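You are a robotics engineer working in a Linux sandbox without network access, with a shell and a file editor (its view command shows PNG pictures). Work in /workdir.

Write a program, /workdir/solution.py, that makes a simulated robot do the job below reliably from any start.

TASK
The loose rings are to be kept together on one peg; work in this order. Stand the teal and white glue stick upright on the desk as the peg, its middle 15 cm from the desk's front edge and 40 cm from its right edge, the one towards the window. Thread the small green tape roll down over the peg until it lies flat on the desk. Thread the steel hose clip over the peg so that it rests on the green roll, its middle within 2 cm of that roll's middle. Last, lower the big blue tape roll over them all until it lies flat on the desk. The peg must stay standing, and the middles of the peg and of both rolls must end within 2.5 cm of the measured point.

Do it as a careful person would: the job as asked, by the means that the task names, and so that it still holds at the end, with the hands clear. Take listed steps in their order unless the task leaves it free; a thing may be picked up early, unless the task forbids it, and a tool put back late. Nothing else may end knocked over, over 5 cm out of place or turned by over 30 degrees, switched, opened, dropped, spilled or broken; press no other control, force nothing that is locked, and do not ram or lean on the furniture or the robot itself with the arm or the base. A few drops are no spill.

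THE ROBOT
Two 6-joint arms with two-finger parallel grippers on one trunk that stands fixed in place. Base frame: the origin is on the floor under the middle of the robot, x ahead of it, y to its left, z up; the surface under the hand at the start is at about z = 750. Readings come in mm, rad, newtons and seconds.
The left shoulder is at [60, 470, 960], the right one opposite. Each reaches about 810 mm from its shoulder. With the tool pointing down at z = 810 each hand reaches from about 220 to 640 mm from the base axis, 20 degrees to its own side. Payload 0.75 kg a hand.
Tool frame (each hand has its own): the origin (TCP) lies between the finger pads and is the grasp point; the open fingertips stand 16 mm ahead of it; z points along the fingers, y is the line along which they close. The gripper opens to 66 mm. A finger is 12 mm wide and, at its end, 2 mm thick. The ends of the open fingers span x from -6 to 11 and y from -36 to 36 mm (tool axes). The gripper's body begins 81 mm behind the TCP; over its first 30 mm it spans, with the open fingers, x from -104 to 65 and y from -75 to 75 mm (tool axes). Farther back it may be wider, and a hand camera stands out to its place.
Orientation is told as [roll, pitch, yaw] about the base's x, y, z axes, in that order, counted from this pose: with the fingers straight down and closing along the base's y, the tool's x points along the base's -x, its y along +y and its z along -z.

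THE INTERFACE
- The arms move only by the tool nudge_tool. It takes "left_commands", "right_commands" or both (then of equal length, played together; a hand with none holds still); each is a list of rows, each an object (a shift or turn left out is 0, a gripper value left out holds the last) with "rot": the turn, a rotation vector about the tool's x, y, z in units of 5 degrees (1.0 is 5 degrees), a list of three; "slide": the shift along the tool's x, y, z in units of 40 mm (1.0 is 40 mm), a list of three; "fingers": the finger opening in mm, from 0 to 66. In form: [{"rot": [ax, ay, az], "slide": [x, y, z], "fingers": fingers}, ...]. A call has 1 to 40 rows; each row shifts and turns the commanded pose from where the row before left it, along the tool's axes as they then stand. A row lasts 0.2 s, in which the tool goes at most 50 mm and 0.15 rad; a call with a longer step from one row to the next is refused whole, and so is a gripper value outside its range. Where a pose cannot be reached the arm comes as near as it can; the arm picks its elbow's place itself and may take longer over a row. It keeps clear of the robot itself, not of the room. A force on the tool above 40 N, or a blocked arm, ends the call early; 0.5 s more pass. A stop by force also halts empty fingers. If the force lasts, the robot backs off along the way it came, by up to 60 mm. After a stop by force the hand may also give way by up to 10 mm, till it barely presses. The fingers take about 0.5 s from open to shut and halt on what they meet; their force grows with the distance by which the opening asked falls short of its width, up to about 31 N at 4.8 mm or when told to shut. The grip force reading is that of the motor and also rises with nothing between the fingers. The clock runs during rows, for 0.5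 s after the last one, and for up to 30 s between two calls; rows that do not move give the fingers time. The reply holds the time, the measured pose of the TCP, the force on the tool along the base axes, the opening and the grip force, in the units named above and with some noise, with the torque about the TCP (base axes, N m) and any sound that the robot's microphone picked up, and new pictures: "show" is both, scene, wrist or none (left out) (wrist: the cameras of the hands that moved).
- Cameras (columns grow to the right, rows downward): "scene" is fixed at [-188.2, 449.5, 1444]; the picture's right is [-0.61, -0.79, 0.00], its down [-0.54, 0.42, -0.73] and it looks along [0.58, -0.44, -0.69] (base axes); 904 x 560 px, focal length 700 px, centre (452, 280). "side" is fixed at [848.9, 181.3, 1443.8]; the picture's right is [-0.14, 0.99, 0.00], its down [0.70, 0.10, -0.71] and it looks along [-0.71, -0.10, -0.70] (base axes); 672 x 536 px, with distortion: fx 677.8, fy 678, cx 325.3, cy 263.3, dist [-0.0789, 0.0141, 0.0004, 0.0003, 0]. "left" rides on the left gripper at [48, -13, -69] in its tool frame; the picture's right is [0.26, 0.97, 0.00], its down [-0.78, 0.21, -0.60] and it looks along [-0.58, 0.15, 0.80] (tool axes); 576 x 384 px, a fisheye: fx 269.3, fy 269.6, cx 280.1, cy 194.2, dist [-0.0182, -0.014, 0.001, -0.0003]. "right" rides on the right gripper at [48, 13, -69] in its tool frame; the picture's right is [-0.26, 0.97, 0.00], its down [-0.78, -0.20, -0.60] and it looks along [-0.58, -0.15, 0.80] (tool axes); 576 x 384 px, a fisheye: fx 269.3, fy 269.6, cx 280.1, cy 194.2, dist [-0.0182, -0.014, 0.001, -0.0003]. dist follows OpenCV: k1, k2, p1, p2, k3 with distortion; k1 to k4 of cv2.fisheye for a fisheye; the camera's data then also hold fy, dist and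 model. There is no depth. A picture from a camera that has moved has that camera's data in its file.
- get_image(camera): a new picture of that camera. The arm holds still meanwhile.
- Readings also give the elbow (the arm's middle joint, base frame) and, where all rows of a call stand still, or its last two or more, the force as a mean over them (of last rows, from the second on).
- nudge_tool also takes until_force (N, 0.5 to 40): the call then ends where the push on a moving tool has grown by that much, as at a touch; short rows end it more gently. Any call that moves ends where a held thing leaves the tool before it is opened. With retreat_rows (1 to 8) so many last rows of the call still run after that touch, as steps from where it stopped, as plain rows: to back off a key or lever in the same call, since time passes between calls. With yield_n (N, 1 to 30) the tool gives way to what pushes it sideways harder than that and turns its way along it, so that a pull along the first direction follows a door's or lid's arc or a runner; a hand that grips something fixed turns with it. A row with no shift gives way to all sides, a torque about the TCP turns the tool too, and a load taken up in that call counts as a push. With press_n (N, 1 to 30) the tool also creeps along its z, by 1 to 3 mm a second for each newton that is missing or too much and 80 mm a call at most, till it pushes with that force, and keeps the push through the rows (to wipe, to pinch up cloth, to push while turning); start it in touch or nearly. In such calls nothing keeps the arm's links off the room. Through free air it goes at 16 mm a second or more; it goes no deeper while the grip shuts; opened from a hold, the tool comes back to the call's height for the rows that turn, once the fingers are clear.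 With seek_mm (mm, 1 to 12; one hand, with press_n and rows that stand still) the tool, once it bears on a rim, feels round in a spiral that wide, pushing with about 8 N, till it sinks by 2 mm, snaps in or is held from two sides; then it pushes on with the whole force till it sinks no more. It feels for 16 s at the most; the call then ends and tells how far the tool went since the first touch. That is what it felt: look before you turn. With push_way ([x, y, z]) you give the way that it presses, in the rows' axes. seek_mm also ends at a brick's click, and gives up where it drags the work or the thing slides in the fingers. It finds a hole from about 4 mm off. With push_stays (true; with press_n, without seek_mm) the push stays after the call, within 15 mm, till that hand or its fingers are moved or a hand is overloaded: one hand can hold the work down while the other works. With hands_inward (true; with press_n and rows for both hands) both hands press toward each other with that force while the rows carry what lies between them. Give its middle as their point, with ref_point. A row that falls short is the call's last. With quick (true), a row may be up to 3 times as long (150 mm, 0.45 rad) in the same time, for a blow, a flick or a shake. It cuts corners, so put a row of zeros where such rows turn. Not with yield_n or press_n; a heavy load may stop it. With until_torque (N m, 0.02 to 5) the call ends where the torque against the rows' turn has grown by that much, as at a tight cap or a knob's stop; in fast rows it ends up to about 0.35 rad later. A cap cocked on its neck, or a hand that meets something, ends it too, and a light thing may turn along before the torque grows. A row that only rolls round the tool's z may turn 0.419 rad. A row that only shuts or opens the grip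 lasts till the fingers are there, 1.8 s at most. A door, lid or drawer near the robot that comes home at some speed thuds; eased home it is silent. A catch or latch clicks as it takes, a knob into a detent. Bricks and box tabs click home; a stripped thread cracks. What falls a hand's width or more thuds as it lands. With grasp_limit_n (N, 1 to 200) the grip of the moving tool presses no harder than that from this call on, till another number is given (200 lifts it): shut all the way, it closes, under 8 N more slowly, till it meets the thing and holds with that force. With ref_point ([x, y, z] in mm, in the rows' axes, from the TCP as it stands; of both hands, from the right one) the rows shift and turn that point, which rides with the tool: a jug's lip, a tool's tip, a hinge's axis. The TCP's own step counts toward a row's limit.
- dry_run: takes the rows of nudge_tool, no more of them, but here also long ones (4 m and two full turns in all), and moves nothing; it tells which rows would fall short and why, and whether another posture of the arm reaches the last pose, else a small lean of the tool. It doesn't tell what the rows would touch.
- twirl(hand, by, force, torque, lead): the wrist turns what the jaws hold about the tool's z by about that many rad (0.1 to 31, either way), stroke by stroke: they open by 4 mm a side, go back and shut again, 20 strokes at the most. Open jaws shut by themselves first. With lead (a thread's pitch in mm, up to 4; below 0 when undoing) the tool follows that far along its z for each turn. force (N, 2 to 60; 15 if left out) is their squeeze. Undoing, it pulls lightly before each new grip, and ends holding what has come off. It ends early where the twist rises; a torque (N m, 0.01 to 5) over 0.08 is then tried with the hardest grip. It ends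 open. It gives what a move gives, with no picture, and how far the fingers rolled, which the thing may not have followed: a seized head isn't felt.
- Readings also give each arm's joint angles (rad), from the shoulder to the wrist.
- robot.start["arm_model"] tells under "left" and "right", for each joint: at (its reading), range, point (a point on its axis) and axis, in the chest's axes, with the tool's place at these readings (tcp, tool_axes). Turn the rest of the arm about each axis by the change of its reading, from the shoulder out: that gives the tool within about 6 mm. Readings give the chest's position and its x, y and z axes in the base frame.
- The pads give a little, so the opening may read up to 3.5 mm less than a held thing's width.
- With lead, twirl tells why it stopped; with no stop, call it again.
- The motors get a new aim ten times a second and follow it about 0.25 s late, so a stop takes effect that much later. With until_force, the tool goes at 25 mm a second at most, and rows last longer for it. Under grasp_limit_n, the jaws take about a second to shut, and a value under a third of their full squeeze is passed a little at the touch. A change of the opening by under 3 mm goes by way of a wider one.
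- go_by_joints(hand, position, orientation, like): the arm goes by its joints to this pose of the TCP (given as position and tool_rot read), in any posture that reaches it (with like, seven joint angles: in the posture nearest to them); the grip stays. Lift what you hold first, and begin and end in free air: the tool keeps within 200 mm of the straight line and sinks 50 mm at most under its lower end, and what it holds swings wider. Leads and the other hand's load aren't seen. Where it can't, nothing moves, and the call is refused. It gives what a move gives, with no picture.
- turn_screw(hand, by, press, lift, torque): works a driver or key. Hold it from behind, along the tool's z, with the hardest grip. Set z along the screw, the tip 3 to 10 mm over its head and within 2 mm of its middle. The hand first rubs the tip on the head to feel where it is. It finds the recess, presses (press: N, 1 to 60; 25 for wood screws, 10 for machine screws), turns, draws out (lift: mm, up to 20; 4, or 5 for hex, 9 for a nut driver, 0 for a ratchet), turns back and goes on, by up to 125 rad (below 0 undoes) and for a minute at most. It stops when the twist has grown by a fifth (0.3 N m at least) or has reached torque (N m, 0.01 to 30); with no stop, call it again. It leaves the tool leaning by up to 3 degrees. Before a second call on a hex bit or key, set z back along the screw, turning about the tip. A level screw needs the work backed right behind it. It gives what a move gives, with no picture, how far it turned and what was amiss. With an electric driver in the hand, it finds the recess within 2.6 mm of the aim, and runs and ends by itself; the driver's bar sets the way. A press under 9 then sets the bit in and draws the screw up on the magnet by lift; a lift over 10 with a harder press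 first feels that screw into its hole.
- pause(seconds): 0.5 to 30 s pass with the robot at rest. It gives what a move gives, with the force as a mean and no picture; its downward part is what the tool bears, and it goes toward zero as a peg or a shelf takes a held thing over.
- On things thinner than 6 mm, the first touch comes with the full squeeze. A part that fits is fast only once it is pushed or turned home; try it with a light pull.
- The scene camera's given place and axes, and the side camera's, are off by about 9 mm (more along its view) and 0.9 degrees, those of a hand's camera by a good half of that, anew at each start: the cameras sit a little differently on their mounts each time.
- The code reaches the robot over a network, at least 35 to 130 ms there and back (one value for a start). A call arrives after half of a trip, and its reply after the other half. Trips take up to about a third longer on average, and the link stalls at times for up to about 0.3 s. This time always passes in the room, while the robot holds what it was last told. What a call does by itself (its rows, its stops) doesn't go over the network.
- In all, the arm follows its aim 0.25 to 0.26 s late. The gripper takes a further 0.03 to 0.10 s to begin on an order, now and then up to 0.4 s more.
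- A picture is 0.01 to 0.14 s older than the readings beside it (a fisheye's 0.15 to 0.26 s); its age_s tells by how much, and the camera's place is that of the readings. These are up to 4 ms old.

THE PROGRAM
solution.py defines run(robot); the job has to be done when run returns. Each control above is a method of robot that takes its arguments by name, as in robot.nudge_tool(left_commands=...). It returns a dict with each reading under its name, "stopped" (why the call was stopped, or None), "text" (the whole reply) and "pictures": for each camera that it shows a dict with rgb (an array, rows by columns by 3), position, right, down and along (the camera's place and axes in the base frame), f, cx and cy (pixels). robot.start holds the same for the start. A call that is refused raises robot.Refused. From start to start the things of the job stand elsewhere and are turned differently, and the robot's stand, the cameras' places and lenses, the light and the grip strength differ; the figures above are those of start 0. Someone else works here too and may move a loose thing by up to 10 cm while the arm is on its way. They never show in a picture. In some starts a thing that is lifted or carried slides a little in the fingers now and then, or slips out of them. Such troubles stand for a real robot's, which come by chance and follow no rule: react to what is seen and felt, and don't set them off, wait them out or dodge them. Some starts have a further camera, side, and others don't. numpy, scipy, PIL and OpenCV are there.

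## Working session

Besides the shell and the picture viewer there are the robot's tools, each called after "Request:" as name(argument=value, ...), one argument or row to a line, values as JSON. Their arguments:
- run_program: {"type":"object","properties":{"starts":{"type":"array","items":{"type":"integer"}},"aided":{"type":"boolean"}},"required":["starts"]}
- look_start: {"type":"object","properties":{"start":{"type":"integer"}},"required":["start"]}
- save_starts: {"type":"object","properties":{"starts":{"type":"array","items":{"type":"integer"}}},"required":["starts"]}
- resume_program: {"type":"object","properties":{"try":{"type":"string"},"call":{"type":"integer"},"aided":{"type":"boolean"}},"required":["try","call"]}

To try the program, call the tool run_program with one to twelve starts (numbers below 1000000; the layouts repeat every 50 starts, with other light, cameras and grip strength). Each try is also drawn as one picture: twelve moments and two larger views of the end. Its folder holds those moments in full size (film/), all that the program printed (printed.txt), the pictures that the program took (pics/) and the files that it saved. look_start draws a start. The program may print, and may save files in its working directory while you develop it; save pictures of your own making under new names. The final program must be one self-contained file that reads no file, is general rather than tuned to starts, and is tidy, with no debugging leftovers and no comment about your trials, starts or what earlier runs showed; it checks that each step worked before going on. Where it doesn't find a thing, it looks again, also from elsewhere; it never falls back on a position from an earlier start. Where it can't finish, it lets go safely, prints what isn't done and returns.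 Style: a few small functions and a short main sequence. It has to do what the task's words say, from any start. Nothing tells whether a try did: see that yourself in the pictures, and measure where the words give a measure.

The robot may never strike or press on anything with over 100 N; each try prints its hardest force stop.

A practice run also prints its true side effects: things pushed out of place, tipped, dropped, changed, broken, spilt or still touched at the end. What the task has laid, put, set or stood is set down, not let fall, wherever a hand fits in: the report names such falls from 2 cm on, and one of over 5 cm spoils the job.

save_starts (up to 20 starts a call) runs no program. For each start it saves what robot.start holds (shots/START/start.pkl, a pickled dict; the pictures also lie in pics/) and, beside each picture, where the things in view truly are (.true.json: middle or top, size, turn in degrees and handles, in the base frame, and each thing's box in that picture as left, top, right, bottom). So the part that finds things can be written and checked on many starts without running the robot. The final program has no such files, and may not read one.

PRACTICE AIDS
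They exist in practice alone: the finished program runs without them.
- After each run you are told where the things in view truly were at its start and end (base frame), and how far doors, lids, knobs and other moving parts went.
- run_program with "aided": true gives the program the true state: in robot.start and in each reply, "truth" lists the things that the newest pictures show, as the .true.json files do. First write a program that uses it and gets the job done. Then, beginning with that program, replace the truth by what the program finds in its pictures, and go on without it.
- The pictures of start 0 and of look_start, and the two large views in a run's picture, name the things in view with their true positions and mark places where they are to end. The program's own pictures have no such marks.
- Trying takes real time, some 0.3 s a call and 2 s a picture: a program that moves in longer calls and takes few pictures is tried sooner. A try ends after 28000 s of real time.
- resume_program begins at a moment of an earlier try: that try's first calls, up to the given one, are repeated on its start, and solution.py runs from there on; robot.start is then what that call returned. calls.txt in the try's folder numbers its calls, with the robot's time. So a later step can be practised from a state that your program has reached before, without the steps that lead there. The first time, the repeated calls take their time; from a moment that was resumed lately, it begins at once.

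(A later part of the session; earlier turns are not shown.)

```bash
cd /workdir && cat solution.py | sed -n 1,520p
```

```text
"""Stand the glue stick at the measured point and thread the three rings over it.

Things are found by fitting their outlines to the pictures of the hand cameras. Every sighting
also refines the arms' joint offsets, so that hands and things share one true frame.
Lengths are in mm and angles in rad; yaws and tilts of the tool are in degrees.
"""
from collections import namedtuple
from contextlib import suppress
from itertools import cycle, product

import cv2
import numpy as np
from scipy.spatial.transform import Rotation

DESK_Z = 750.0
GOAL_FROM_CORNER = np.array([150.0, 400.0, 0.0])
FREE_DEPTH = 262.0          # the desk's free strip; equipment stands behind it
EQUIPMENT_HEIGHT = 80.0
BEAM_FRONT, BEAM_TOP = 195.0, 840.0     # the robot's own cross beam
MOST_STEPS = 32
UP = np.array([0.0, 0.0, 1.0])

# Colour mixes that are higher inside an outline than outside it (ANY: a change of any kind).
GREEN, BLUE, RED, CARD = np.array([[-.55, 1, -.45], [.45, -1, .55], [1, 0, 0], [1, -.3, -.5]])
DESK, DARK, ANY = np.array([[-.8, 0, 1], [0, 0, -1], [0, 0, 0]])
GLARE = 238                 # where a picture is brighter than this, an edge may not show

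# One finger in the tool's axes, y counted from its pad: the tip's outline and the whole wedge.
FINGER_TIP = np.array([[14.4, 12.4, -10], [9.3, .4, 16], [-.6, 0, 14.8], [-9.5, 2.4, -10]])
FINGER_WEDGE = np.array([[-1, 0, 16], [9.5, 0, 16], [9.5, 2, 16], [-1, 2, 16],
                         [-16, 0, -45], [27, 0, -45], [27, 22, -45], [-16, 22, -45],
                         [-19, 0, -81], [25, 0, -81], [25, 25, -81], [-19, 25, -81]], float)


class Trouble(Exception):
    """A step did not go as planned and may be tried again."""


class Hopeless(Exception):
    """The job cannot be finished."""


# ---------------------------------------------------------------- geometry

def unit(v):
    return v / (np.linalg.norm(v, axis=-1, keepdims=True) + 1e-12)


def turn(vector):
    return Rotation.from_rotvec(vector).as_matrix()


def rotvec(matrix):
    return Rotation.from_matrix(matrix).as_rotvec()


def apart(a, b):
    """Distance along the desk."""
    return np.linalg.norm((a - b)[..., :2], axis=-1)


def lattice(*ranges):
    return np.stack(np.meshgrid(*ranges), -1).reshape(-1, len(ranges)).astype(float)


def pose(place, axes=np.eye(3)):
    matrix = np.eye(4)
    matrix[:3, :3], matrix[:3, 3] = axes, place
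    return matrix


def carried(frame, points):
    """Points given in a frame, in the axes that the frame is given in."""
    return points @ frame[:3, :3].T + frame[:3, 3]


def within(frame, points):
    """The reverse of carried."""
    return (points - frame[:3, 3]) @ frame[:3, :3]


def shifted(frame, change):
    """A frame moved by change[:3] and turned about its own origin by change[3:], if given."""
    axes = turn(change[3:]) @ frame[:3, :3] if len(change) > 3 else frame[:3, :3]
    return pose(frame[:3, 3] + change[:3], axes)


def difference(to, start):
    """The change that shifted needs to make one frame of the other."""
    return np.r_[to[:3, 3] - start[:3, 3], rotvec(to[:3, :3] @ start[:3, :3].T)]


def twists(points, axes, place):
    """How a frame at a place shifts and turns for each rad about each of some axes."""
    return np.vstack([np.cross(axes, place - points).T, axes.T])


# ---------------------------------------------------------------- things

# How a thing is held: the finger openings on it, before and after, the height of the pinch over the
# thing's foot and its distance from the axis, and the leans of the tool, best first.
Hold = namedtuple("Hold", "width before after height radius leans")


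class Shape:
    """Something with an outline to fit, whose equal parts each have to be borne out by a picture.

    Thin ones show as a bright line instead of an edge; the tolerance is in pixels.
    """
    patches, tilts, parts, thin, tolerance = (), {}, 1, False, 2.5
    frame, known, placed = None, False, False

    @property
    def foot(self):
        return self.frame[:3, 3]

    @property
    def lies(self):
        return self.frame is not None and self.frame[2, 2] < .5

    @property
    def askew(self):
        return self.frame is not None and .5 <= self.frame[2, 2] < .992


class Desk(Shape):
    """The desk's slab. Its frame lies in the top front right corner, with x to the back."""
    name, parts, tolerance, thickness = "desk", 2, 10, 24

    def outline(self, eye):
        """The front and the right edge; seen from beyond an edge, the slab ends at its underside."""
        front, right = np.linspace([10], [900], 90), np.linspace([10], [250], 90)
        points = np.vstack([front * [0, 1, 0], right * [1, 0, 0]])
        ahead = np.vstack([(front + .1) * [0, 1, 0], (right - .1) * [1, 0, 0]])
        drop = np.repeat(eye[..., :2, None] < 0, 90, -2) * UP * self.thickness
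        return points - drop, ahead - drop, np.tile(DESK, (len(points), 1))


class Fingers(Shape):
    """The two fingertips at an opening, in the tool's frame."""

    def __init__(self, opening):
        self.tip = FINGER_TIP + [0, opening / 2, 0]

    def outline(self, eye):
        lines = [(np.linspace(a, b, count + 4)[2:-2] * [1, side, 1], side * unit(a - b) * [1, side, 1])
                 for a, b, count in zip(self.tip, self.tip[1:], (24, 10, 24)) for side in (1, -1)]
        points = np.vstack([line for line, _ in lines])
        return points, np.vstack([line + way / 10 for line, way in lines]), np.tile(DARK, (len(points), 1))


class Thing(Shape):
    """A round thing. Its frame lies in the middle of its foot, with z along its axis.

    contours: (kind, radius, heights, number of points, colour mix);
    patches: (radius, height, colour mix, least value of that mix per unit of brightness);
    tilts: how it may come to rest after a fall or a knock, each with the step between headings to try.
    """
    yaws = range(0, 360, 10)

    def outline(self, eye):
        """Contour points in the thing's frame, points just ahead of them, and their mixes."""
        eye = eye[..., None, :]
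        bearing = np.arctan2(eye[..., 1], eye[..., 0])
        lines, mixes = [], []
        for kind, radius, heights, count, mix in self.contours:
            t = (np.arange(count) + .5) / count + np.reshape([0, 1e-3], (2,) + (1,) * bearing.ndim)
            graze = np.arccos(radius / np.maximum(np.hypot(eye[..., 0], eye[..., 1]), radius))
            near, far = graze * (1 - 2 * t), -graze - 2 * (np.pi - graze) * t
            above = eye[..., 2] > heights[0]
            angle = {"top": np.where(above, far, -near), "bottom": np.where(above, near, -far),
                     "band": near, "circle": -2 * np.pi * t,
                     "sides": np.where(t < .5, -graze, graze)}[kind] + bearing
            z = heights[0] + (heights[-1] - heights[0]) * (1 - abs(1 - 2 * t)) + 0 * angle
            lines.append(np.stack([radius * np.cos(angle), radius * np.sin(angle), z], -1))
            mixes.append(np.tile(mix, (count, 1)))
        return *np.concatenate(lines, -2), np.vstack(mixes)

    def hides(self, points, eye):
        """Which points this thing hides from the eye."""
        sight = unit(eye - points)
        nearest = ((carried(self.frame, UP * self.height / 2) - points) * sight).sum(1)
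        steps = np.maximum(nearest[:, None] + np.arange(-60, 61, 2.5), 3)
        local = within(self.frame, points[:, None] + sight[:, None] * steps[..., None])
        radius = np.hypot(local[..., 0], local[..., 1])
        return ((radius > self.hole - 1) & (radius < self.radius + 1)
                & (abs(local[..., 2] - self.height / 2) < self.height / 2 + 1)).any(1)

    def clearance(self, points):
        local = within(self.frame, points)
        return np.maximum(np.hypot(local[..., 0], local[..., 1]) - self.radius,
                          abs(local[..., 2] - self.height / 2) - self.height / 2).min(-1)


class Peg(Thing):
    """The glue stick, with its teal cap on top. It is held otherwise when it lies on its side."""
    name, radius, hole, height = "glue stick", 12.5, 0, 97
    contours = [("bottom", 12.6, [0], 8, ANY), ("sides", 12.45, [3, 56], 28, ANY), ("sides", 12.1, [60, 90], 16, ANY),
                ("band", 12.1, [57.8], 12, -RED), ("top", 11.65, [94.5], 10, ANY)]
    patches = [(5, 25, [1, 0, -1], -.4), (5, 78, [-1, 1, 0], .15), (5, 78, [0, 1, -1], -.26)]
    tilts = {24: 12, 44: 8, 90: 6}

    @property
    def hold(self):
        if not self.lies:
            return Hold(24.2, 66, 55, 72, 0, (15, 25, 5, 35))
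        return Hold(24.2, 42, 42, 66, 0, (45, -45, 55, -55, 35, -35, 65, -65, 25, -25, 90, -90, 75, -75, 110, -110))


class Clip(Thing):
    """The hose clip. Its frame's x points at the screw housing, which the fingers must miss."""
    name, radius, hole, height = "hose clip", 21.2, 20, 11
    contours, thin = [("circle", 20.6, [10], 48, RED)], True
    hold, yaws = Hold(42, 62, 56, 10, 0, (15, 5, 25, -5)), [*range(-30, 31, 10), *range(150, 211, 10)]

    def clearance(self, points):
        return np.minimum(super().clearance(points), super().clearance(points - 8 * self.frame[:3, 0]))

    def find_housing(self, view, others):
        """Turn the frame to where the picture is greyer just outside the band than farther out."""
        angles = np.radians(np.arange(0, 360, 5))
        rays = np.c_[np.cos(angles), np.sin(angles), 0 * angles]
        points = self.foot + 10 * UP + np.array([25 * rays, 37 * rays])
        pixels = view.project(points)
        colours = view.sample(pixels)
        inner, outer = colours.min(-1) / (colours.max(-1) + 10)
        steel = (inner - outer) * view.shows(pixels[0])
        for other in others:
            steel[other.hides(points[0], view.eye)] = 0
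        smooth = sum(np.roll(steel, k) for k in range(-4, 5)) / 9
        if smooth.max() > .2 and rays[smooth.argmax()] @ self.frame[:3, 0] < .96:
            self.frame = pose(self.foot, turn(UP * angles[smooth.argmax()]))


class Roll(Thing):
    """A roll of tape on a card core."""
    tilts = {14: 30}

    def __init__(self):
        self.contours = [("bottom", self.radius, [0], 24, self.mix), ("top", self.radius, [self.height], 24, self.mix),
                         ("sides", self.radius, [2, self.height - 2], 6, self.mix),
                         ("circle", self.core, [self.height], 36, CARD), ("band", self.hole, [self.height], 12, -RED)]
        self.patches = [((self.radius + self.core) / 2, self.height, self.mix, self.tint)]


class GreenRoll(Roll):
    """Held across its whole width."""
    name, radius, core, hole, height = "green tape roll", 30.5, 20.6, 16.7, 18.75
    mix, tint, hold = GREEN, .2, Hold(61, 66, 66, 13, 0, (20, 10, 30, 0))


class BlueRoll(Roll):
    """Held by its wall, with one finger inside."""
    name, radius, core, hole, height = "blue tape roll", 56, 41.5, 37.5, 24.9
    mix, tint, hold = BLUE, .03, Hold(18.5, 40, 25, 21, 46.8, (25, 20, 30, 15))


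# ---------------------------------------------------------------- pictures

class View:
    """A picture of a hand's fisheye camera, with the camera's frame."""

    def __init__(self, picture, frame):
        self.rgb, self.frame = picture["rgb"].astype(np.float32), frame
        self.focus = np.array([picture["f"], picture["fy"]])
        self.centre = np.array([picture["cx"], picture["cy"]]) - .5
        self.lens = np.r_[picture["dist"][::-1], 1]
        self.clear = np.zeros(self.rgb.shape[:2], np.float32)
        cv2.circle(self.clear, tuple(int(c) for c in self.centre), int(self.focus[0]), 1, -1)
        self.clear[[0, 1, 2, -3, -2, -1]] = 0
        self.glare = cv2.erode(self.rgb.min(2), np.ones((3, 3)))

    @property
    def eye(self):
        return self.frame[:3, 3]

    def project(self, points):
        local = within(self.frame, points)
        angle = np.arctan2(np.linalg.norm(local[..., :2], axis=-1, keepdims=True), local[..., 2:])
        angle = np.minimum(angle, 1.5)
        return unit(local[..., :2]) * angle * np.polyval(self.lens, angle ** 2) * self.focus + self.centre

    def sample(self, pixels, image=None):
        image = self.rgb if image is None else image
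        flat = np.resize(pixels.astype(np.float32), (pixels.size // 2048 + 1, 1024, 2))
        values = cv2.remap(image, flat, None, cv2.INTER_LINEAR, borderMode=cv2.BORDER_REPLICATE)
        return values.reshape(-1, *image.shape[2:])[:pixels.size // 2].reshape(pixels.shape[:-1] + image.shape[2:])

    def shows(self, pixels):
        return self.sample(pixels, self.clear) > .99

    def blank(self, corners):
        """Leave out of account what a convex body covers."""
        edges = np.linspace(corners[:, None], corners[None], 8).reshape(-1, 3)
        cv2.fillConvexPoly(self.clear, cv2.convexHull(self.project(edges).astype(np.int32)), 0)

    def across(self, points, ahead):
        """The pixels of a contour and its outward normals there."""
        pixels = self.project(points)
        return pixels, unit((self.project(ahead) - pixels)[..., ::-1] * [1, -1])

    def contrast(self, pixels, normals, mixes, thin, gap=1.0):
        """How strongly the picture shows an edge, or a thin bright line, at these pixels."""
        if thin:
            change = self.sample(pixels) - (self.sample(pixels - 2.5 * normals)
                                            + self.sample(pixels + 2.5 * normals)) / 2
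        else:
            change = self.sample(pixels - gap * normals) - self.sample(pixels + gap * normals)
        return np.where(mixes.any(-1), (change * mixes).sum(-1), np.linalg.norm(change, axis=-1) * .7)

    def edges(self, pixels, normals, mixes, thin, reach):
        """The offset and the weight of the best edge within reach of each pixel."""
        offsets = np.arange(-reach - .5, reach + .6, .5)
        along = pixels[:, None] + normals[:, None] * offsets[:, None]
        strength = self.contrast(along, normals[:, None], mixes[:, None], thin)
        best = (strength * np.exp(-.5 * (offsets / (reach + 1)) ** 2))[:, 1:-1].argmax(1) + 1
        before, peak, after = (strength[np.arange(len(best)), best + k] for k in (-1, 0, 1))
        fine = np.clip((before - after) / np.minimum(before - 2 * peak + after, -1e-6), -1, 1) / 4
        return offsets[best] + fine, np.minimum(peak / 20, 1) * (peak > 5) * (peak > np.maximum(before, after) - 1)


def fit_outline(view, thing, frame, spread, others=()):
    """Fit a thing's frame to the picture, near a guess that is known to within a covariance.

    Gives the frame, its covariance, the share of each part that is in view, and the least share of
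    that which lies on an edge.
    """
    root, amounts = np.linalg.cholesky(spread), np.zeros(6)
    for reach in np.geomspace(2.5 * thing.tolerance, 2, 5).round():
        now = shifted(frame, root @ amounts)
        local, ahead, mixes = thing.outline(within(now, view.eye))
        pixels, normals = view.across(carried(now, local), carried(now, ahead))
        visible = view.shows(pixels) & normals.any(1)
        for other in others:
            visible &= ~other.hides(carried(now, local), view.eye)
        offsets, weights = view.edges(pixels, normals, mixes, thing.thin, reach)
        moved = [view.project(carried(shifted(frame, root @ (amounts + e)), local)) for e in np.eye(6) * 1e-3]
        slopes = ((moved - pixels) * normals).sum(-1).T * 1e3
        step = np.zeros(6)
        for scale in np.geomspace(reach, max(reach / 4, .7), 6):
            trust = visible * weights / (1 + ((slopes @ step - offsets) / scale) ** 2) ** 2
            information = slopes.T @ (slopes * trust[:, None]) + np.eye(6)
            step = np.linalg.solve(information, slopes.T @ (trust * offsets) - amounts)
        amounts += step
    allowed = np.maximum(1, 150 / np.linalg.norm(carried(now, local) - view.eye, axis=1))
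    matched = visible & (weights > 0) & (abs(slopes @ step - offsets) < allowed)
    visible &= matched | (view.sample(pixels, view.glare) < GLARE)
    visible, matched = visible.reshape(thing.parts, -1), matched.reshape(thing.parts, -1)
    share = min((matched.sum(1) + 1) / (visible.sum(1) + 1))
    return shifted(frame, root @ amounts), root @ np.linalg.inv(information) @ root.T, visible.mean(1), share


def with_colours(view, thing, feet, axes):
    """Those of these places where the picture shows the thing's colours."""
    circle = np.exp(2j * np.pi * np.arange(8) / 8)
    for radius, height, mix, least in thing.patches:
        spots = np.c_[radius * circle.real, radius * circle.imag, [height] * 8] @ axes.T
        pixels = view.project(feet[:, None] + spots)
        colours, shown = view.sample(pixels), view.shows(pixels)
        agreeing = ((colours @ mix > least * colours.mean(-1)) & shown).sum(1)
        feet = feet[agreeing >= np.maximum(.6 * shown.sum(1), 2)]
    return feet


def best_place(view, thing, feet, axes):
    """The frame at one of these places whose outline the picture bears out best, and its score."""
    feet = with_colours(view, thing, feet, axes)
    scores = [np.zeros(1)]
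    for batch in np.array_split(feet, len(feet) // 2000 + 1):
        local, ahead, mixes = thing.outline((view.eye - batch) @ axes)
        pixels, normals = view.across(*(batch[:, None] + p[..., ::2, :] @ axes.T for p in (local, ahead)))
        shown = view.shows(pixels) & normals.any(-1)
        strength = np.tanh(view.contrast(pixels, normals, mixes[::2], thing.thin, thing.tolerance) / 25)
        sums, counts = np.sum(np.split(np.array([strength * shown, shown]), thing.parts, -1), -1).swapaxes(0, 1)
        scores.append((sums / (counts + 10)).min(0))
    scores = np.concatenate(scores)
    return (pose(feet[scores.argmax() - 1], axes) if scores.argmax() else None), scores.max()


# ---------------------------------------------------------------- arms

JOINTS = [0, 1, 3, 4, 5, 6]
SLACK = np.array([4.5, 37, 13, 4, 5, 4]) * 1e-3    # a joint's aim moves this far before it turns back
NEGLIGIBLE = np.array([1, 2, 2, 3, 3, 6]) * 1e-3
TRAVEL_Z = DESK_Z + 150


def tool_frame(place, yaw, lean=0):
    """The tool pointing down, leaning its fingertips ahead in the direction of its yaw."""
    return pose(place, Rotation.from_euler("ZY", [yaw, 180 - lean], degrees=True).as_matrix())


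def stand_off(tool):
    """The frame at the height of travel from which the camera has a good view of where the tool is to be."""
    rise, ahead = max(TRAVEL_Z - tool[2, 3], 0), tool[:3, 2] * [1, 1, 0]
    return shifted(tool, rise * (UP - ahead * (tool[2, 0] < 0)))


def gripper_points(opening):
    """Points on the fingers, the gripper, its camera and the wrist, in the tool's axes."""
    finger = np.vstack([*np.linspace(FINGER_WEDGE[:4], FINGER_WEDGE[4:8], 9),
                        *np.linspace(FINGER_WEDGE[4:8], FINGER_WEDGE[8:], 4)]) + [0, opening / 2, 0]
    return np.vstack([finger, finger * [1, -1, 1],
                      lattice(range(-24, 25, 12), range(-75, 76, 15), [-81]),
                      lattice([38, 50, 62], range(-24, 25, 12), [-58]),
                      lattice([*range(-104, -30, 15), 65], [-20, 0, 20], [-100]),
                      lattice([-45, 45], [-35, 35], [-150, -220])])


class Hand:
    """An arm with its gripper and camera. Its joints truly stand at angles + offsets."""

    def __init__(self, robot, side):
        self.robot, self.side = robot, side
        model, chest = robot.start["arm_model"][side], np.array(robot.start["chest position"])
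        self.zero, self.axes, self.points = (np.array(model[key])[JOINTS] for key in ("at", "axis", "point"))
        self.points += chest
        self.tool = pose(chest + model["tcp"], turn(rotvec(np.transpose(model["tool_axes"]))))
        camera = robot.start["pictures"][side]
        axes = np.transpose([camera[key] for key in ("right", "down", "along")])
        self.mount = np.linalg.solve(self.tool, pose(camera["position"], turn(rotvec(axes))))
        self.offsets, self.calibrated = np.zeros(6), False
        self.load = self.grip = None
        self.read(robot.start)
        self.aim, self.way = self.angles, np.zeros(6)

    @property
    def frame(self):
        return self.chain(self.angles + self.offsets)[0]

    def chain(self, angles):
        """The tool's frame at these joint angles, with the points and axes of the joints."""
        link, points, axes = np.eye(4), [], []
        spins = turn(unit(self.axes) * (angles - self.zero)[:, None])
        for point, axis, spin in zip(self.points, self.axes, spins):
            points.append(carried(link, point))
            axes.append(link[:3, :3] @ axis)
            link = link @ pose(point - spin @ point, spin)
        return link @ self.tool, np.array(points), np.array(axes)

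    def solve(self, target, angles):
        """The joint angles for a frame, from angles near them."""
        for _ in range(12):
            frame, points, axes = self.chain(angles)
            step = np.linalg.solve(twists(points, axes, frame[:3, 3]), difference(target, frame))
            angles = angles + step / max(1, abs(step).max() / .3)
            if abs(step).max() < 1e-4:
                return angles
        raise Trouble(f"the {self.side} arm cannot reach a pose")

    def strain(self, frame):
        """How awkward a frame is for the arm, there and on the way to it; infinite if out of reach."""
        strains = []
        for shift in (0, UP * max(TRAVEL_Z - frame[2, 3], 0), stand_off(frame)[:3, 3] - frame[:3, 3]):
            arm = carried(frame, within(self.tool, self.points[4])) + shift - self.points[1]
            reach, out = np.linalg.norm(arm), unit(arm * [1, 1, 0])
            if not 230 < reach < 582:
                return np.inf
            droop = np.arccos(reach / 606) - np.arcsin(arm[2] / reach)
            bend = -frame[:3, 2] @ (UP * np.cos(droop) + out * np.sin(droop))
            yaw = np.arccos(np.clip(frame[:3, 1] @ np.cross(UP, out), -1, 1))
            if bend < .3 or yaw > 2.2:
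                return np.inf
            strains.append(np.exp((reach - 580) / 20) + np.exp((.3 - bend) / .12) + .25 * yaw ** 2)
        return max(strains)

    def read(self, reply):
        self.angles = np.array(reply[f"{self.side}_joint angles"])[JOINTS]
        self.opening = reply[f"{self.side}_grip_width"]
        return reply

    def play(self, rows):
        reply = self.read(self.robot.nudge_tool(**{f"{self.side}_commands": rows}))
        if reply["stopped"]:
            self.aim, self.way = self.angles, np.zeros(6)
        if self.load and self.opening < self.load.hold.width - 7:
            thing, self.load.frame, self.load = self.load, None, None
            raise Trouble(f"the {thing.name} slipped out of the fingers")
        if reply["stopped"]:
            raise Trouble(f"the {self.side} arm was stopped: {reply['stopped']}")

    def glide(self, target, pace=20):
        """One straight move at pace mm a row, taking up the slack of each joint that turns back."""
        start, angles, aims, way = self.frame, self.angles, [self.aim], self.way
        change = difference(target, start)
        count = int(max(np.linalg.norm(change[:3]) / pace, np.linalg.norm(change[3:]) / .08)) + 2
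        for k in range(1, count + 1):
            step = self.solve(shifted(start, change * k / count), angles + self.offsets) - self.offsets - angles
            reversal = np.where(abs(step) * count > NEGLIGIBLE, np.sign(step) - way, 0)
            aims.append(aims[-1] + step + reversal * SLACK / 2)
            angles, way = angles + step, way + reversal
        frames = [self.chain(aim)[0] for aim in aims]
        steps = [np.linalg.solve(a, b) for a, b in zip(frames, frames[1:])]
        rows = [{"slide": list(step[:3, 3] / 40), "rot": list(np.degrees(rotvec(step[:3, :3])) / 5)} for step in steps]
        self.aim, self.way = aims[-1], way
        for first in range(0, count, 40):
            self.play(rows[first:first + 40])
        return difference(self.frame, target)[:3]

    def move(self, target, tolerance=1.2):
        """Go slowly to a frame and correct until the readings agree; give up where something is in the way."""
        push = 0
        for _ in range(4):
            error = self.glide(target, 8)
            push += max(error[2] - 1, 0)
            if push > 14:
                raise Trouble(f"something is in the {self.side} hand's way")
            if np.hypot(*error[:2]) < tolerance and abs(error[2]) < 2.5:
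                break

    def rise(self, way=UP):
        for _ in range(3):
            if self.frame[2, 3] < TRAVEL_Z - 6:
                self.glide(shifted(self.frame, way / way[2] * (TRAVEL_Z - self.frame[2, 3])), 10)

    def travel(self, target):
        """Go over all things to a frame, or to the place above it."""
        self.rise()
        self.glide(shifted(target, UP * max(TRAVEL_Z - target[2, 3], 0)))
```

```bash
cd /workdir && cat solution.py | sed -n 520,1020p
```

```text
    def fingers(self, opening):
        self.play([{"fingers": opening}])

    def view(self):
        """A new picture, without what the fingers cover. Calibrates the camera's mount on them once."""
        rows = {f"{self.side}_commands": [{"slide": [0, 0, 0]}]}
        view = View(self.read(self.robot.nudge_tool(**rows, show="wrist"))["pictures"][self.side], self.mount)
        if not self.calibrated:
            self.calibrate(view)
        for side in (1, -1):
            wedge = (FINGER_WEDGE + [0, self.opening / 2, 0]) * [1, side, 1]
            view.blank(wedge[:8])
            view.blank(wedge[4:])
        view.frame = self.frame @ self.mount
        return view

    def calibrate(self, view):
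        fingers, across = Fingers(self.opening), np.arange(-16, 16.1, 1.25)
        guess, _ = best_place(view, fingers, lattice(across, across, across[::2]) @ self.mount[:3, :3].T, np.eye(3))
        frame, _, _, matched = fit_outline(view, fingers, guess, np.diag([5, 5, 5, .008, .008, .008]) ** 2)
        if matched > .85:
            self.calibrated, self.mount = True, np.linalg.solve(frame, self.mount)
            view.frame = self.mount


# ---------------------------------------------------------------- what is known

OFFSET_SPREAD = [.02, .02, .02, .05, .05, .05]
SIGHT_NOISE = [.5, .5, .5, .008, .008, .008]
SIGHT_RANGE = 340

# Where the hands look for things: the distances from the desk's front and right edge, and the yaw.
POSTS = [(110, 300, 80), (110, 380, 0), (70, 580, -20), (110, 740, -40), (70, 780, -20), (110, 580, -40),
         (190, 820, 60), (110, 660, 0), (70, 540, 60), (150, 900, 40), (30, 420, 0), (150, 260, 40),
         (70, 220, 20), (110, 180, -20), (30, 140, 80)]


def tilted(heading, tilt):
    """The axes of a thing that is tilted towards a heading."""
    return Rotation.from_euler("ZY", [heading, tilt], degrees=True).as_matrix()


class World:
    """The desk, the things and the arms' joint offsets, with one covariance for them all."""

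    def __init__(self, robot):
        self.hands = self.left, self.right = Hand(robot, "left"), Hand(robot, "right")
        self.things = self.peg, self.green, self.clip, self.blue = Peg(), GreenRoll(), Clip(), BlueRoll()
        self.desk, self.posts = Desk(), cycle(POSTS)
        self.tried = []     # the tool's frames in which a grip has lately come to nothing
        owners = [*self.hands, self.desk, *self.things]
        self.slots = {owner: slice(6 * k, 6 * k + 6) for k, owner in enumerate(owners)}
        self.covariance = np.zeros((6 * len(owners),) * 2)
        self.looked_at = {hand: hand.angles for hand in self.hands}
        for hand in self.hands:
            self.loosen(hand, OFFSET_SPREAD)

    @property
    def goal(self):
        return carried(self.desk.frame, GOAL_FROM_CORNER)

    def others(self, thing):
        return [other for other in self.things if other is not thing and other.frame is not None]

    def loosen(self, owner, spread):
        self.covariance[self.slots[owner], self.slots[owner]] += np.diag(np.square(spread))

    def put(self, thing, frame, doubt):
        """Forget where a thing was; it is now at a frame, give or take a doubt along the desk."""
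        thing.frame = frame
        self.covariance[self.slots[thing]] = self.covariance[:, self.slots[thing]] = 0
        rest = [3, .1, .1, .02] if thing.askew else [.3, .003, .003, .1 if thing.lies else .02]
        self.loosen(thing, [doubt, doubt, *rest])

    def sight(self, hand, view, thing, strict=False):
        """Fit a thing where it is believed to be, and learn from that; strict is for a mere guess.

        True if it is there, False if it plainly is not, None if the picture does not tell.
        """
        _, points, axes = hand.chain(hand.angles + hand.offsets)
        slopes = np.zeros((6, len(self.covariance)))
        slopes[:, self.slots[thing]], slopes[:, self.slots[hand]] = np.eye(6), -twists(points, axes, thing.foot)
        ray = np.r_[thing.foot - view.eye, 0, 0, 0] * .008
        spread = slopes @ self.covariance @ slopes.T + np.diag(SIGHT_NOISE) ** 2 + np.outer(ray, ray)
        frame, left, visible, matched = fit_outline(view, thing, thing.frame, spread, self.others(thing))
        visible, least_visible, least_matched = (min(visible), .3, .7) if strict else (max(visible), .15, .6)
        if visible < least_visible or matched < (least_matched if visible > .35 else .75):
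            return False if visible > .5 and matched < .4 else None
        gain = self.covariance @ slopes.T @ np.linalg.inv(spread)
        change = gain @ difference(frame, thing.frame)
        self.covariance -= gain @ (spread - left) @ gain.T
        for owner, slot in self.slots.items():
            if owner in self.hands:
                owner.offsets = owner.offsets + change[slot]
            elif owner.frame is not None:
                owner.frame = shifted(owner.frame, change[slot])
        view.frame = hand.frame @ hand.mount
        if thing is self.clip and visible > .8 and thing.foot[2] < DESK_Z + 5:
            thing.find_housing(view, self.others(thing))
        return True

    def follow(self, hand, view):
        """See how the held thing now sits in the fingers, in which it may have slid."""
        thing, axes = hand.load, hand.frame[:3, :3]
        thing.frame = hand.frame @ hand.grip
        slides = lattice(range(-14, 15), [0], range(-14, 15)) @ axes.T
        slid, _ = best_place(view, thing, thing.foot + slides, thing.frame[:3, :3])
        root, least = np.kron(np.eye(2), axes) * [3, 1, 3, .02, .04, .02], .45
        for guess in [thing.frame] + [slid] * (slid is not None):
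            frame, _, visible, matched = fit_outline(view, thing, guess, root @ root.T, self.others(thing))
            if max(visible) > .2 and matched > least:
                thing.frame, hand.grip, least = frame, np.linalg.solve(hand.frame, frame), matched + .1

    def places(self, view, thing, tilt):
        """Where a thing might be in a picture: beside the others, nested with them or, if askew, propped on them."""
        reach = np.arange(-SIGHT_RANGE, SIGHT_RANGE, 8 if thing is self.desk else 2)
        feet = lattice(reach, reach, [DESK_Z]) + view.eye * [1, 1, 0]
        feet = feet[np.linalg.norm(feet - view.eye, axis=1) < SIGHT_RANGE]
        if thing is self.desk:
            return feet
        depth, along, _ = within(self.desk.frame, feet).T
        feet = feet[(depth > 0) & (depth + thing.radius < FREE_DEPTH + 20) & (along > 0)
                    & (unit(feet - view.eye) @ view.frame[:3, 2] > .5)
                    & (apart(feet, view.eye) > 35 * (thing is self.peg))]
        feet[:, 2] += thing.radius * np.sin(np.radians(tilt))
        if 0 < tilt < 90 and thing is self.peg:
            return feet[apart(feet, self.goal if self.green.frame is None else self.green.foot) < 16]
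        if 0 < tilt < 90:
            props = [self.goal] + [other.foot for other in self.others(thing)]
            return feet[apart(feet[:, None], np.array(props)).min(1) < thing.radius + 45]
        for other in self.others(thing):
            nested = apart(feet, other.foot) < (20 if thing.placed else 11 * other.placed)
            if (thing, other) == (self.clip, self.green):
                feet[nested, 2] += other.height
            feet = feet[nested | (apart(feet, other.foot) > other.radius + thing.radius - 8) | (other is self.clip)]
        return feet

    def guesses(self, view, thing):
        """The frames of a thing that fit a picture best, one for each tilt; only a lost thing may be tilted."""
        found = []
        for tilt, step in {0: 360, **(thing.tilts if thing.known else {})}.items():
            feet = self.places(view, thing, tilt)
            frame, score = max((best_place(view, thing, feet, tilted(way, tilt)) for way in range(0, 360, step)),
                               key=lambda guess: guess[1])
            found += [(score - .1 * (0 < tilt < 90), frame)] * int(score > .3)
        return [frame for _, frame in sorted(found, key=lambda guess: -guess[0])]

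    def search(self, hand, view, thing):
        """Look for a thing anywhere in the picture."""
        for frame in self.guesses(view, thing):
            before = thing.frame, self.covariance.copy()
            self.put(thing, frame, 25)
            if self.sight(hand, view, thing, strict=True):
                if thing is self.green and self.clip in self.others(thing) and not self.clip.placed \
                        and apart(self.clip.foot, thing.foot) < 25:
                    self.clip.frame = None      # the roll's core can pass for the clip
                thing.known = True
                return True
            thing.frame, self.covariance = before
        return False

    def look(self, hand, *wanted):
        """Take a picture and give the things seen in it. Wanted ones and those that have gone are searched for."""
        view, seen, wanted = hand.view(), [], list(wanted)
        if not hand.calibrated:
            return seen
        self.loosen(hand, .001 + .006 * abs(hand.angles - self.looked_at[hand]))
        self.looked_at[hand] = hand.angles
        if hand.load:
            self.follow(hand, view)
        if self.desk.frame is not None and self.sight(hand, view, self.desk):
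            seen.append(self.desk)
        for thing in self.others(hand.load):
            self.loosen(thing, [.2, .2, 0, 0, 0, 0])
            there = self.sight(hand, view, thing) if np.linalg.norm(thing.foot - view.eye) < SIGHT_RANGE else None
            if there:
                seen.append(thing)
            elif there is False:
                thing.frame = None
                wanted += [thing] * (thing not in wanted)
        return seen + [thing for thing in wanted if thing not in seen and self.search(hand, view, thing)]


# ---------------------------------------------------------------- looking around

PARKED = {"left": tool_frame([300, 380, 980], -20), "right": tool_frame([300, -380, 980], 20)}
# From where the right hand looks for the desk's corner: x, y, yaw and lean.
CORNER_POSTS = [(300, -400, 90, -25), (320, -400, 60, -25), (340, -420, 100, -20), (300, -460, 90, 0),
                (340, -520, 100, 0), (340, -330, 80, -25)]


def park(hand):
    if apart(hand.frame[:3, 3], PARKED[hand.side][:3, 3]) > 40:
        hand.travel(PARKED[hand.side])


def visit(world, hand, frame, opening=66):
    """Send an empty hand to a frame, with the other one out of its way."""
    park(world.left if hand is world.right else world.right)
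    hand.travel(frame)
    if abs(hand.opening - opening) > 2:
        hand.fingers(opening)


def find_desk(world):
    """Find the desk's corner, facing away from the window's glare, and confirm it from another post."""
    for x, y, yaw, lean in CORNER_POSTS * 2:
        visit(world, world.right, tool_frame([x, y, TRAVEL_Z + 20], yaw, lean))
        if world.desk.frame is not None and world.desk in world.look(world.right):
            return
        world.desk.frame = None
        world.look(world.right, world.desk)
    raise Hopeless("the desk's corner was not found")


def find_things(world):
    """Look from one post after the other till no thing is missing, but for seated rings under a thing askew."""
    for tries_left in range(2 * len(POSTS), -1, -1):
        missing = [thing for thing in (world.blue, world.green, world.peg, world.clip) if thing.frame is None]
        covered = any(thing.askew for thing in world.things)
        if all(covered and thing.placed and thing is not world.peg for thing in missing):
            return
        if not tries_left:
            raise Hopeless(f"the {missing[0].name} was not found")
        depth, along, yaw = next(world.posts)
        hand = world.right if along < 480 else world.left
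        visit(world, hand, tool_frame(carried(world.desk.frame, np.array([depth, along, TRAVEL_Z - DESK_Z])), yaw))
        world.look(hand, *missing)


def confirm(world, hand, tool, thing):
    """Look at a thing that the hand has left at the tool's frame, from other sides too if need be."""
    for yaw in np.radians([0, 30, -30, 60, -60]):
        turned = shifted(tool, np.r_[0, 0, 0, UP * yaw])
        if yaw == 0 or hand.strain(turned) < np.inf:
            hand.travel(stand_off(turned))
            if thing in world.look(hand, thing):
                return
    thing.frame = None
    raise Trouble(f"the {thing.name} is not where it was put")


# ---------------------------------------------------------------- planning

PINCH = np.array([4.0, 0.0, 10.0])      # the middle of the pads' contact, in the tool's axes

# A way to move a thing: the hand, the tool's frames for taking it and for setting it down, and its new frame.
Way = namedtuple("Way", "hand take give target")


def grips(thing):
    """The tool's frames on a thing, in the thing's frame, each with a cost."""
    hold = thing.hold
    for rank, lean in enumerate(hold.leans):
        for side in {hold.radius, -hold.radius}:
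            yield rank * .15, tool_frame([0, side, hold.height], 0, lean) @ pose(-PINCH)


def opening_for(world, thing):
    """How wide the fingers come down on a thing; among nested things there is little room."""
    nested = any(apart(other.foot, thing.foot) < thing.radius for other in world.others(thing))
    return thing.hold.after if nested else thing.hold.before


def best_turn(world, hand, thing, frame, grip, opening, yaws=Thing.yaws):
    """Turn a grip round a thing at a frame; gives the least cost, by room and reach, and the tool's frame."""
    tools = np.array([frame @ pose(0, turn(UP * np.radians(yaw))) @ grip for yaw in yaws])
    points = np.array([carried(tool, gripper_points(opening)) for tool in tools])
    depth, _, height = within(world.desk.frame, points).T
    room = np.array([np.maximum(FREE_DEPTH - depth, height - EQUIPMENT_HEIGHT).min(0),
                     np.maximum(points[..., 0] - BEAM_FRONT, points[..., 2] - BEAM_TOP).min(1),
                     *(other.clearance(points) for other in world.others(thing))])
    costs = np.where((room > 0) & (points[..., 2].min(1) > DESK_Z), 3 * np.exp(-abs(room) / 7), np.inf).sum(0)
    costs += [hand.strain(tool) for tool in tools]
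    return costs.min(), tools[costs.argmin()]


def plan(world, hands, thing, targets):
    """The best way to bring a thing to the first of these frames that a hand can bring it to, if any."""
    takes = []
    for hand, (cost, grip) in product(hands, grips(thing)):
        to_take, take = best_turn(world, hand, thing, thing.frame, grip, opening_for(world, thing), thing.yaws)
        failures = sum(np.linalg.norm(difference(take, tried) * [1, 1, 1, 150, 150, 150]) < 20 for tried in world.tried)
        if to_take < np.inf:
            takes.append((cost + to_take + failures, hand, grip, take))
    for target in targets:
        best, least = None, np.inf
        for cost, hand, grip, take in takes:
            to_give, give = best_turn(world, hand, thing, target, grip, thing.hold.width)
            cost += to_give + .1 * hand.strain(shifted(take, difference(give, take) / 2))
            if cost < least:
                best, least = Way(hand, take, give, target), cost
        if best:
            return best
    return None


def free_spots(world, thing, hands):
    """Empty places on the desk for a thing, the roomiest and easiest to reach for these hands first."""
    places = lattice(np.arange(thing.radius + 20, FREE_DEPTH - thing.radius - 20, 15), range(100, 900, 15), [0])
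    spots = carried(world.desk.frame, places)
    room = apart(spots, world.goal) - (world.green if thing in (world.peg, world.blue) else world.blue).radius
    for other in world.others(thing):
        room = np.minimum(room, other.clearance(spots[:, None]))
    room -= thing.radius
    reach = np.max([apart(spots, hand.points[1]) for hand in hands], 0)
    order = np.argsort(3 * np.exp(-room / 15) + np.exp((reach - 620) / 30) + 4 * np.exp(-places[:, 0] / 30))
    return spots[order[room[order] > 10]][:80:8]


def stopovers(world, thing):
    """Frames in which to leave a thing for the time being; a lying peg may have to be turned round first."""
    spots = free_spots(world, thing, world.hands)
    yield from (pose(spot) for spot in spots)
    if thing.lies:
        for heading, spot in product((180, 150, 110, 280, 250, 70), spots):
            target = pose(spot + UP * thing.radius, tilted(heading, 90)) @ pose(-UP * thing.height / 2)
            axis = carried(target, np.linspace(0, thing.height)[:, None] * UP)
            room = min(within(world.desk.frame, axis)[:, 0].min() - 40,
                       *(other.clearance(axis) for other in world.others(thing)))
            if room > thing.radius + 10 and target[:3, 2] @ thing.frame[:3, 2] < .95:
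                yield target


# ---------------------------------------------------------------- handling

def pick(world, hand, thing, tool):
    """Come down on a thing with open fingers, looking at each step, grip it and lift it."""
    planned, grip, opening = thing.frame, np.linalg.solve(thing.frame, tool), opening_for(world, thing)
    world.tried.append(tool)
    visit(world, hand, stand_off(tool), opening)
    for height in (120, 70, 40, 22, 0, None):
        if thing not in world.look(hand, thing):
            thing.frame = None
            raise Trouble(f"the {thing.name} is not where it was")
        moved = difference(thing.frame, planned)
        if np.linalg.norm(moved[:3]) > 12 or np.linalg.norm(moved[3:]) > .35:
            raise Trouble(f"the {thing.name} lies otherwise than planned")
        if height == 120:
            hand.travel(thing.frame @ grip)
        elif height is not None:
            hand.move(shifted(thing.frame @ grip, UP * height), 1.2 + height / 40)
    grip = np.linalg.solve(hand.frame, thing.frame)
    grip[1, 3] = np.sign(grip[1, 3]) * thing.hold.radius
    hand.fingers(0)
    if not -5 < hand.opening - thing.hold.width < 3:
        hand.fingers(opening)
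        raise Trouble(f"the fingers missed the {thing.name}")
    hand.load, hand.grip, thing.placed = thing, grip, False
    world.tried.clear()
    world.look(hand)
    hand.rise(thing.frame[:3, 2] if thing is world.peg and thing.askew else UP)


def level(hand, tool, target):
    """A frame near the tool's that has the held thing's foot and axis where a target's are."""
    axes = turn(np.cross((tool @ hand.grip)[:3, 2], target[:3, 2])) @ tool[:3, :3]
    return pose(target[:3, 3] - axes @ hand.grip[:3, 3], axes)


def lower(world, hand, tool, target):
    """Lower the held thing, looking at each step, till it bears on its target."""
    thing = hand.load
    for height in DESK_Z + np.array([106, 88, 60, 38, 24, 10]):
        if target()[2, 3] + 4 < height < (hand.frame @ hand.grip)[2, 3]:
            world.look(hand)
            hand.move(level(hand, tool, shifted(target(), UP * (height - target()[2, 3]))))
    world.look(hand)
    for _ in range(3):
        if hand.glide(level(hand, tool, shifted(target(), -2.5 * UP)), 4)[2] < 3.5:
            break
    world.look(hand)
    if thing.foot[2] > target()[2, 3] + 3.5 or thing.frame[:3, 2] @ target()[:3, 2] < np.cos(.12):
        raise Trouble(f"the {thing.name} does not come to rest")


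def place(world, hand, tool, target):
    """Carry the held thing to a target, set it down, let go and see that it stays."""
    thing = hand.load
    hand.travel(tool)
    lower(world, hand, tool, target)
    resting = level(hand, hand.frame, target()) @ hand.grip
    resting[:2, 3] = thing.foot[:2]
    world.put(thing, resting, 2)
    hand.load = None
    hand.fingers(thing.hold.after)
    world.look(hand)
    confirm(world, hand, tool, thing)


def set_aside(world, hand):
    """Put the held thing down on a free spot."""
    thing, grip = hand.load, np.linalg.inv(hand.grip)
    hand.rise()
    for spot in free_spots(world, thing, [hand]):
        cost, tool = best_turn(world, hand, thing, pose(spot), grip, thing.hold.width)
        if cost < np.inf:
            return place(world, hand, tool, lambda: pose(spot))
    raise Hopeless(f"there is no room for the {thing.name}")


def shift_one(world, things):
    """Bring the first of these things that a hand can move to a free spot."""
    for thing in things:
        way = plan(world, world.hands, thing, stopovers(world, thing))
        if way:
            pick(world, way.hand, thing, way.take)
            return place(world, way.hand, way.give, lambda: way.target)
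    things[0].frame = None
    raise Trouble(f"no hand can move the {things[0].name} from where it seems to be")


# ---------------------------------------------------------------- the job

def seat_of(world, thing):
    """The frame where a thing belongs."""
    if thing is world.peg:
        return pose(world.goal)
    if thing is world.blue:
        return pose(world.green.foot)
    return pose(world.peg.foot + UP * world.green.height * (thing is world.clip))


def things_left(world):
    """The things that are still to be seated, in the task's order."""
    for index, thing in enumerate(world.things):
        if not thing.placed or thing.frame is None or thing.lies or thing.askew \
                or np.linalg.norm(thing.foot - seat_of(world, thing)[:3, 3]) > 12:
            return world.things[index:]
    return ()


def advance(world, thing, *later):
    """Bring a thing to its seat, or else clear the way or bring it within the right hand's reach."""
    def seat():
        if things_left(world)[0] is not thing:
            raise Trouble(f"the {things_left(world)[0].name} has left its place")
        return seat_of(world, thing)

    in_way = [ring for ring in later if apart(ring.foot, world.goal) < ring.radius + max(thing.radius, 25) + 10]
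    way = None if in_way else plan(world, [world.right], thing, [seat()])
    if way:
        pick(world, way.hand, thing, way.take)
        place(world, way.hand, way.give, seat)
        thing.placed = True
        return
    pinch = carried(thing.frame, UP[None] * thing.hold.height)
    neighbours = [ring for ring in later if ring.clearance(pinch) < thing.radius + 35]
    shift_one(world, in_way[-1:] or [thing, *neighbours])


def work(world, refused):
    """Take step after step from the state that things are in, till all are seated."""
    for _ in range(MOST_STEPS):
        try:
            for hand in world.hands:
                if hand.load:
                    set_aside(world, hand)
            if world.desk.frame is None:
                find_desk(world)
            find_things(world)
            if not things_left(world):
                return
            askew = [thing for thing in world.things if thing.askew]
            if askew:
                shift_one(world, askew)
            else:
                advance(world, *things_left(world))
        except (Trouble, refused) as trouble:
            print(f"Trying again: {trouble}.")
    raise Hopeless("too many steps went wrong")


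def withdraw(world, refused):
    """Put down what is still held and take the hands away."""
    for hand in world.hands:
        with suppress(Trouble, Hopeless, refused):
            if hand.load:
                set_aside(world, hand)
        with suppress(Trouble, refused):
            if hand.load:
                hand.move(shifted(hand.frame, UP * (DESK_Z - (hand.frame @ hand.grip)[2, 3])))
        with suppress(Trouble, refused):
            if hand.load:
                opening, hand.load = hand.load.hold.after, None
                hand.fingers(opening)
            park(hand)


def run(robot):
    world = World(robot)
    try:
        work(world, robot.Refused)
    except (Hopeless, np.linalg.LinAlgError) as reason:
        print(f"Giving up: {reason}.")
    withdraw(world, robot.Refused)
    left = [thing.name for thing in things_left(world)]
    print(f"Not in place: {', '.join(left)}." if left else "The peg stands with all three rings on it.")
```

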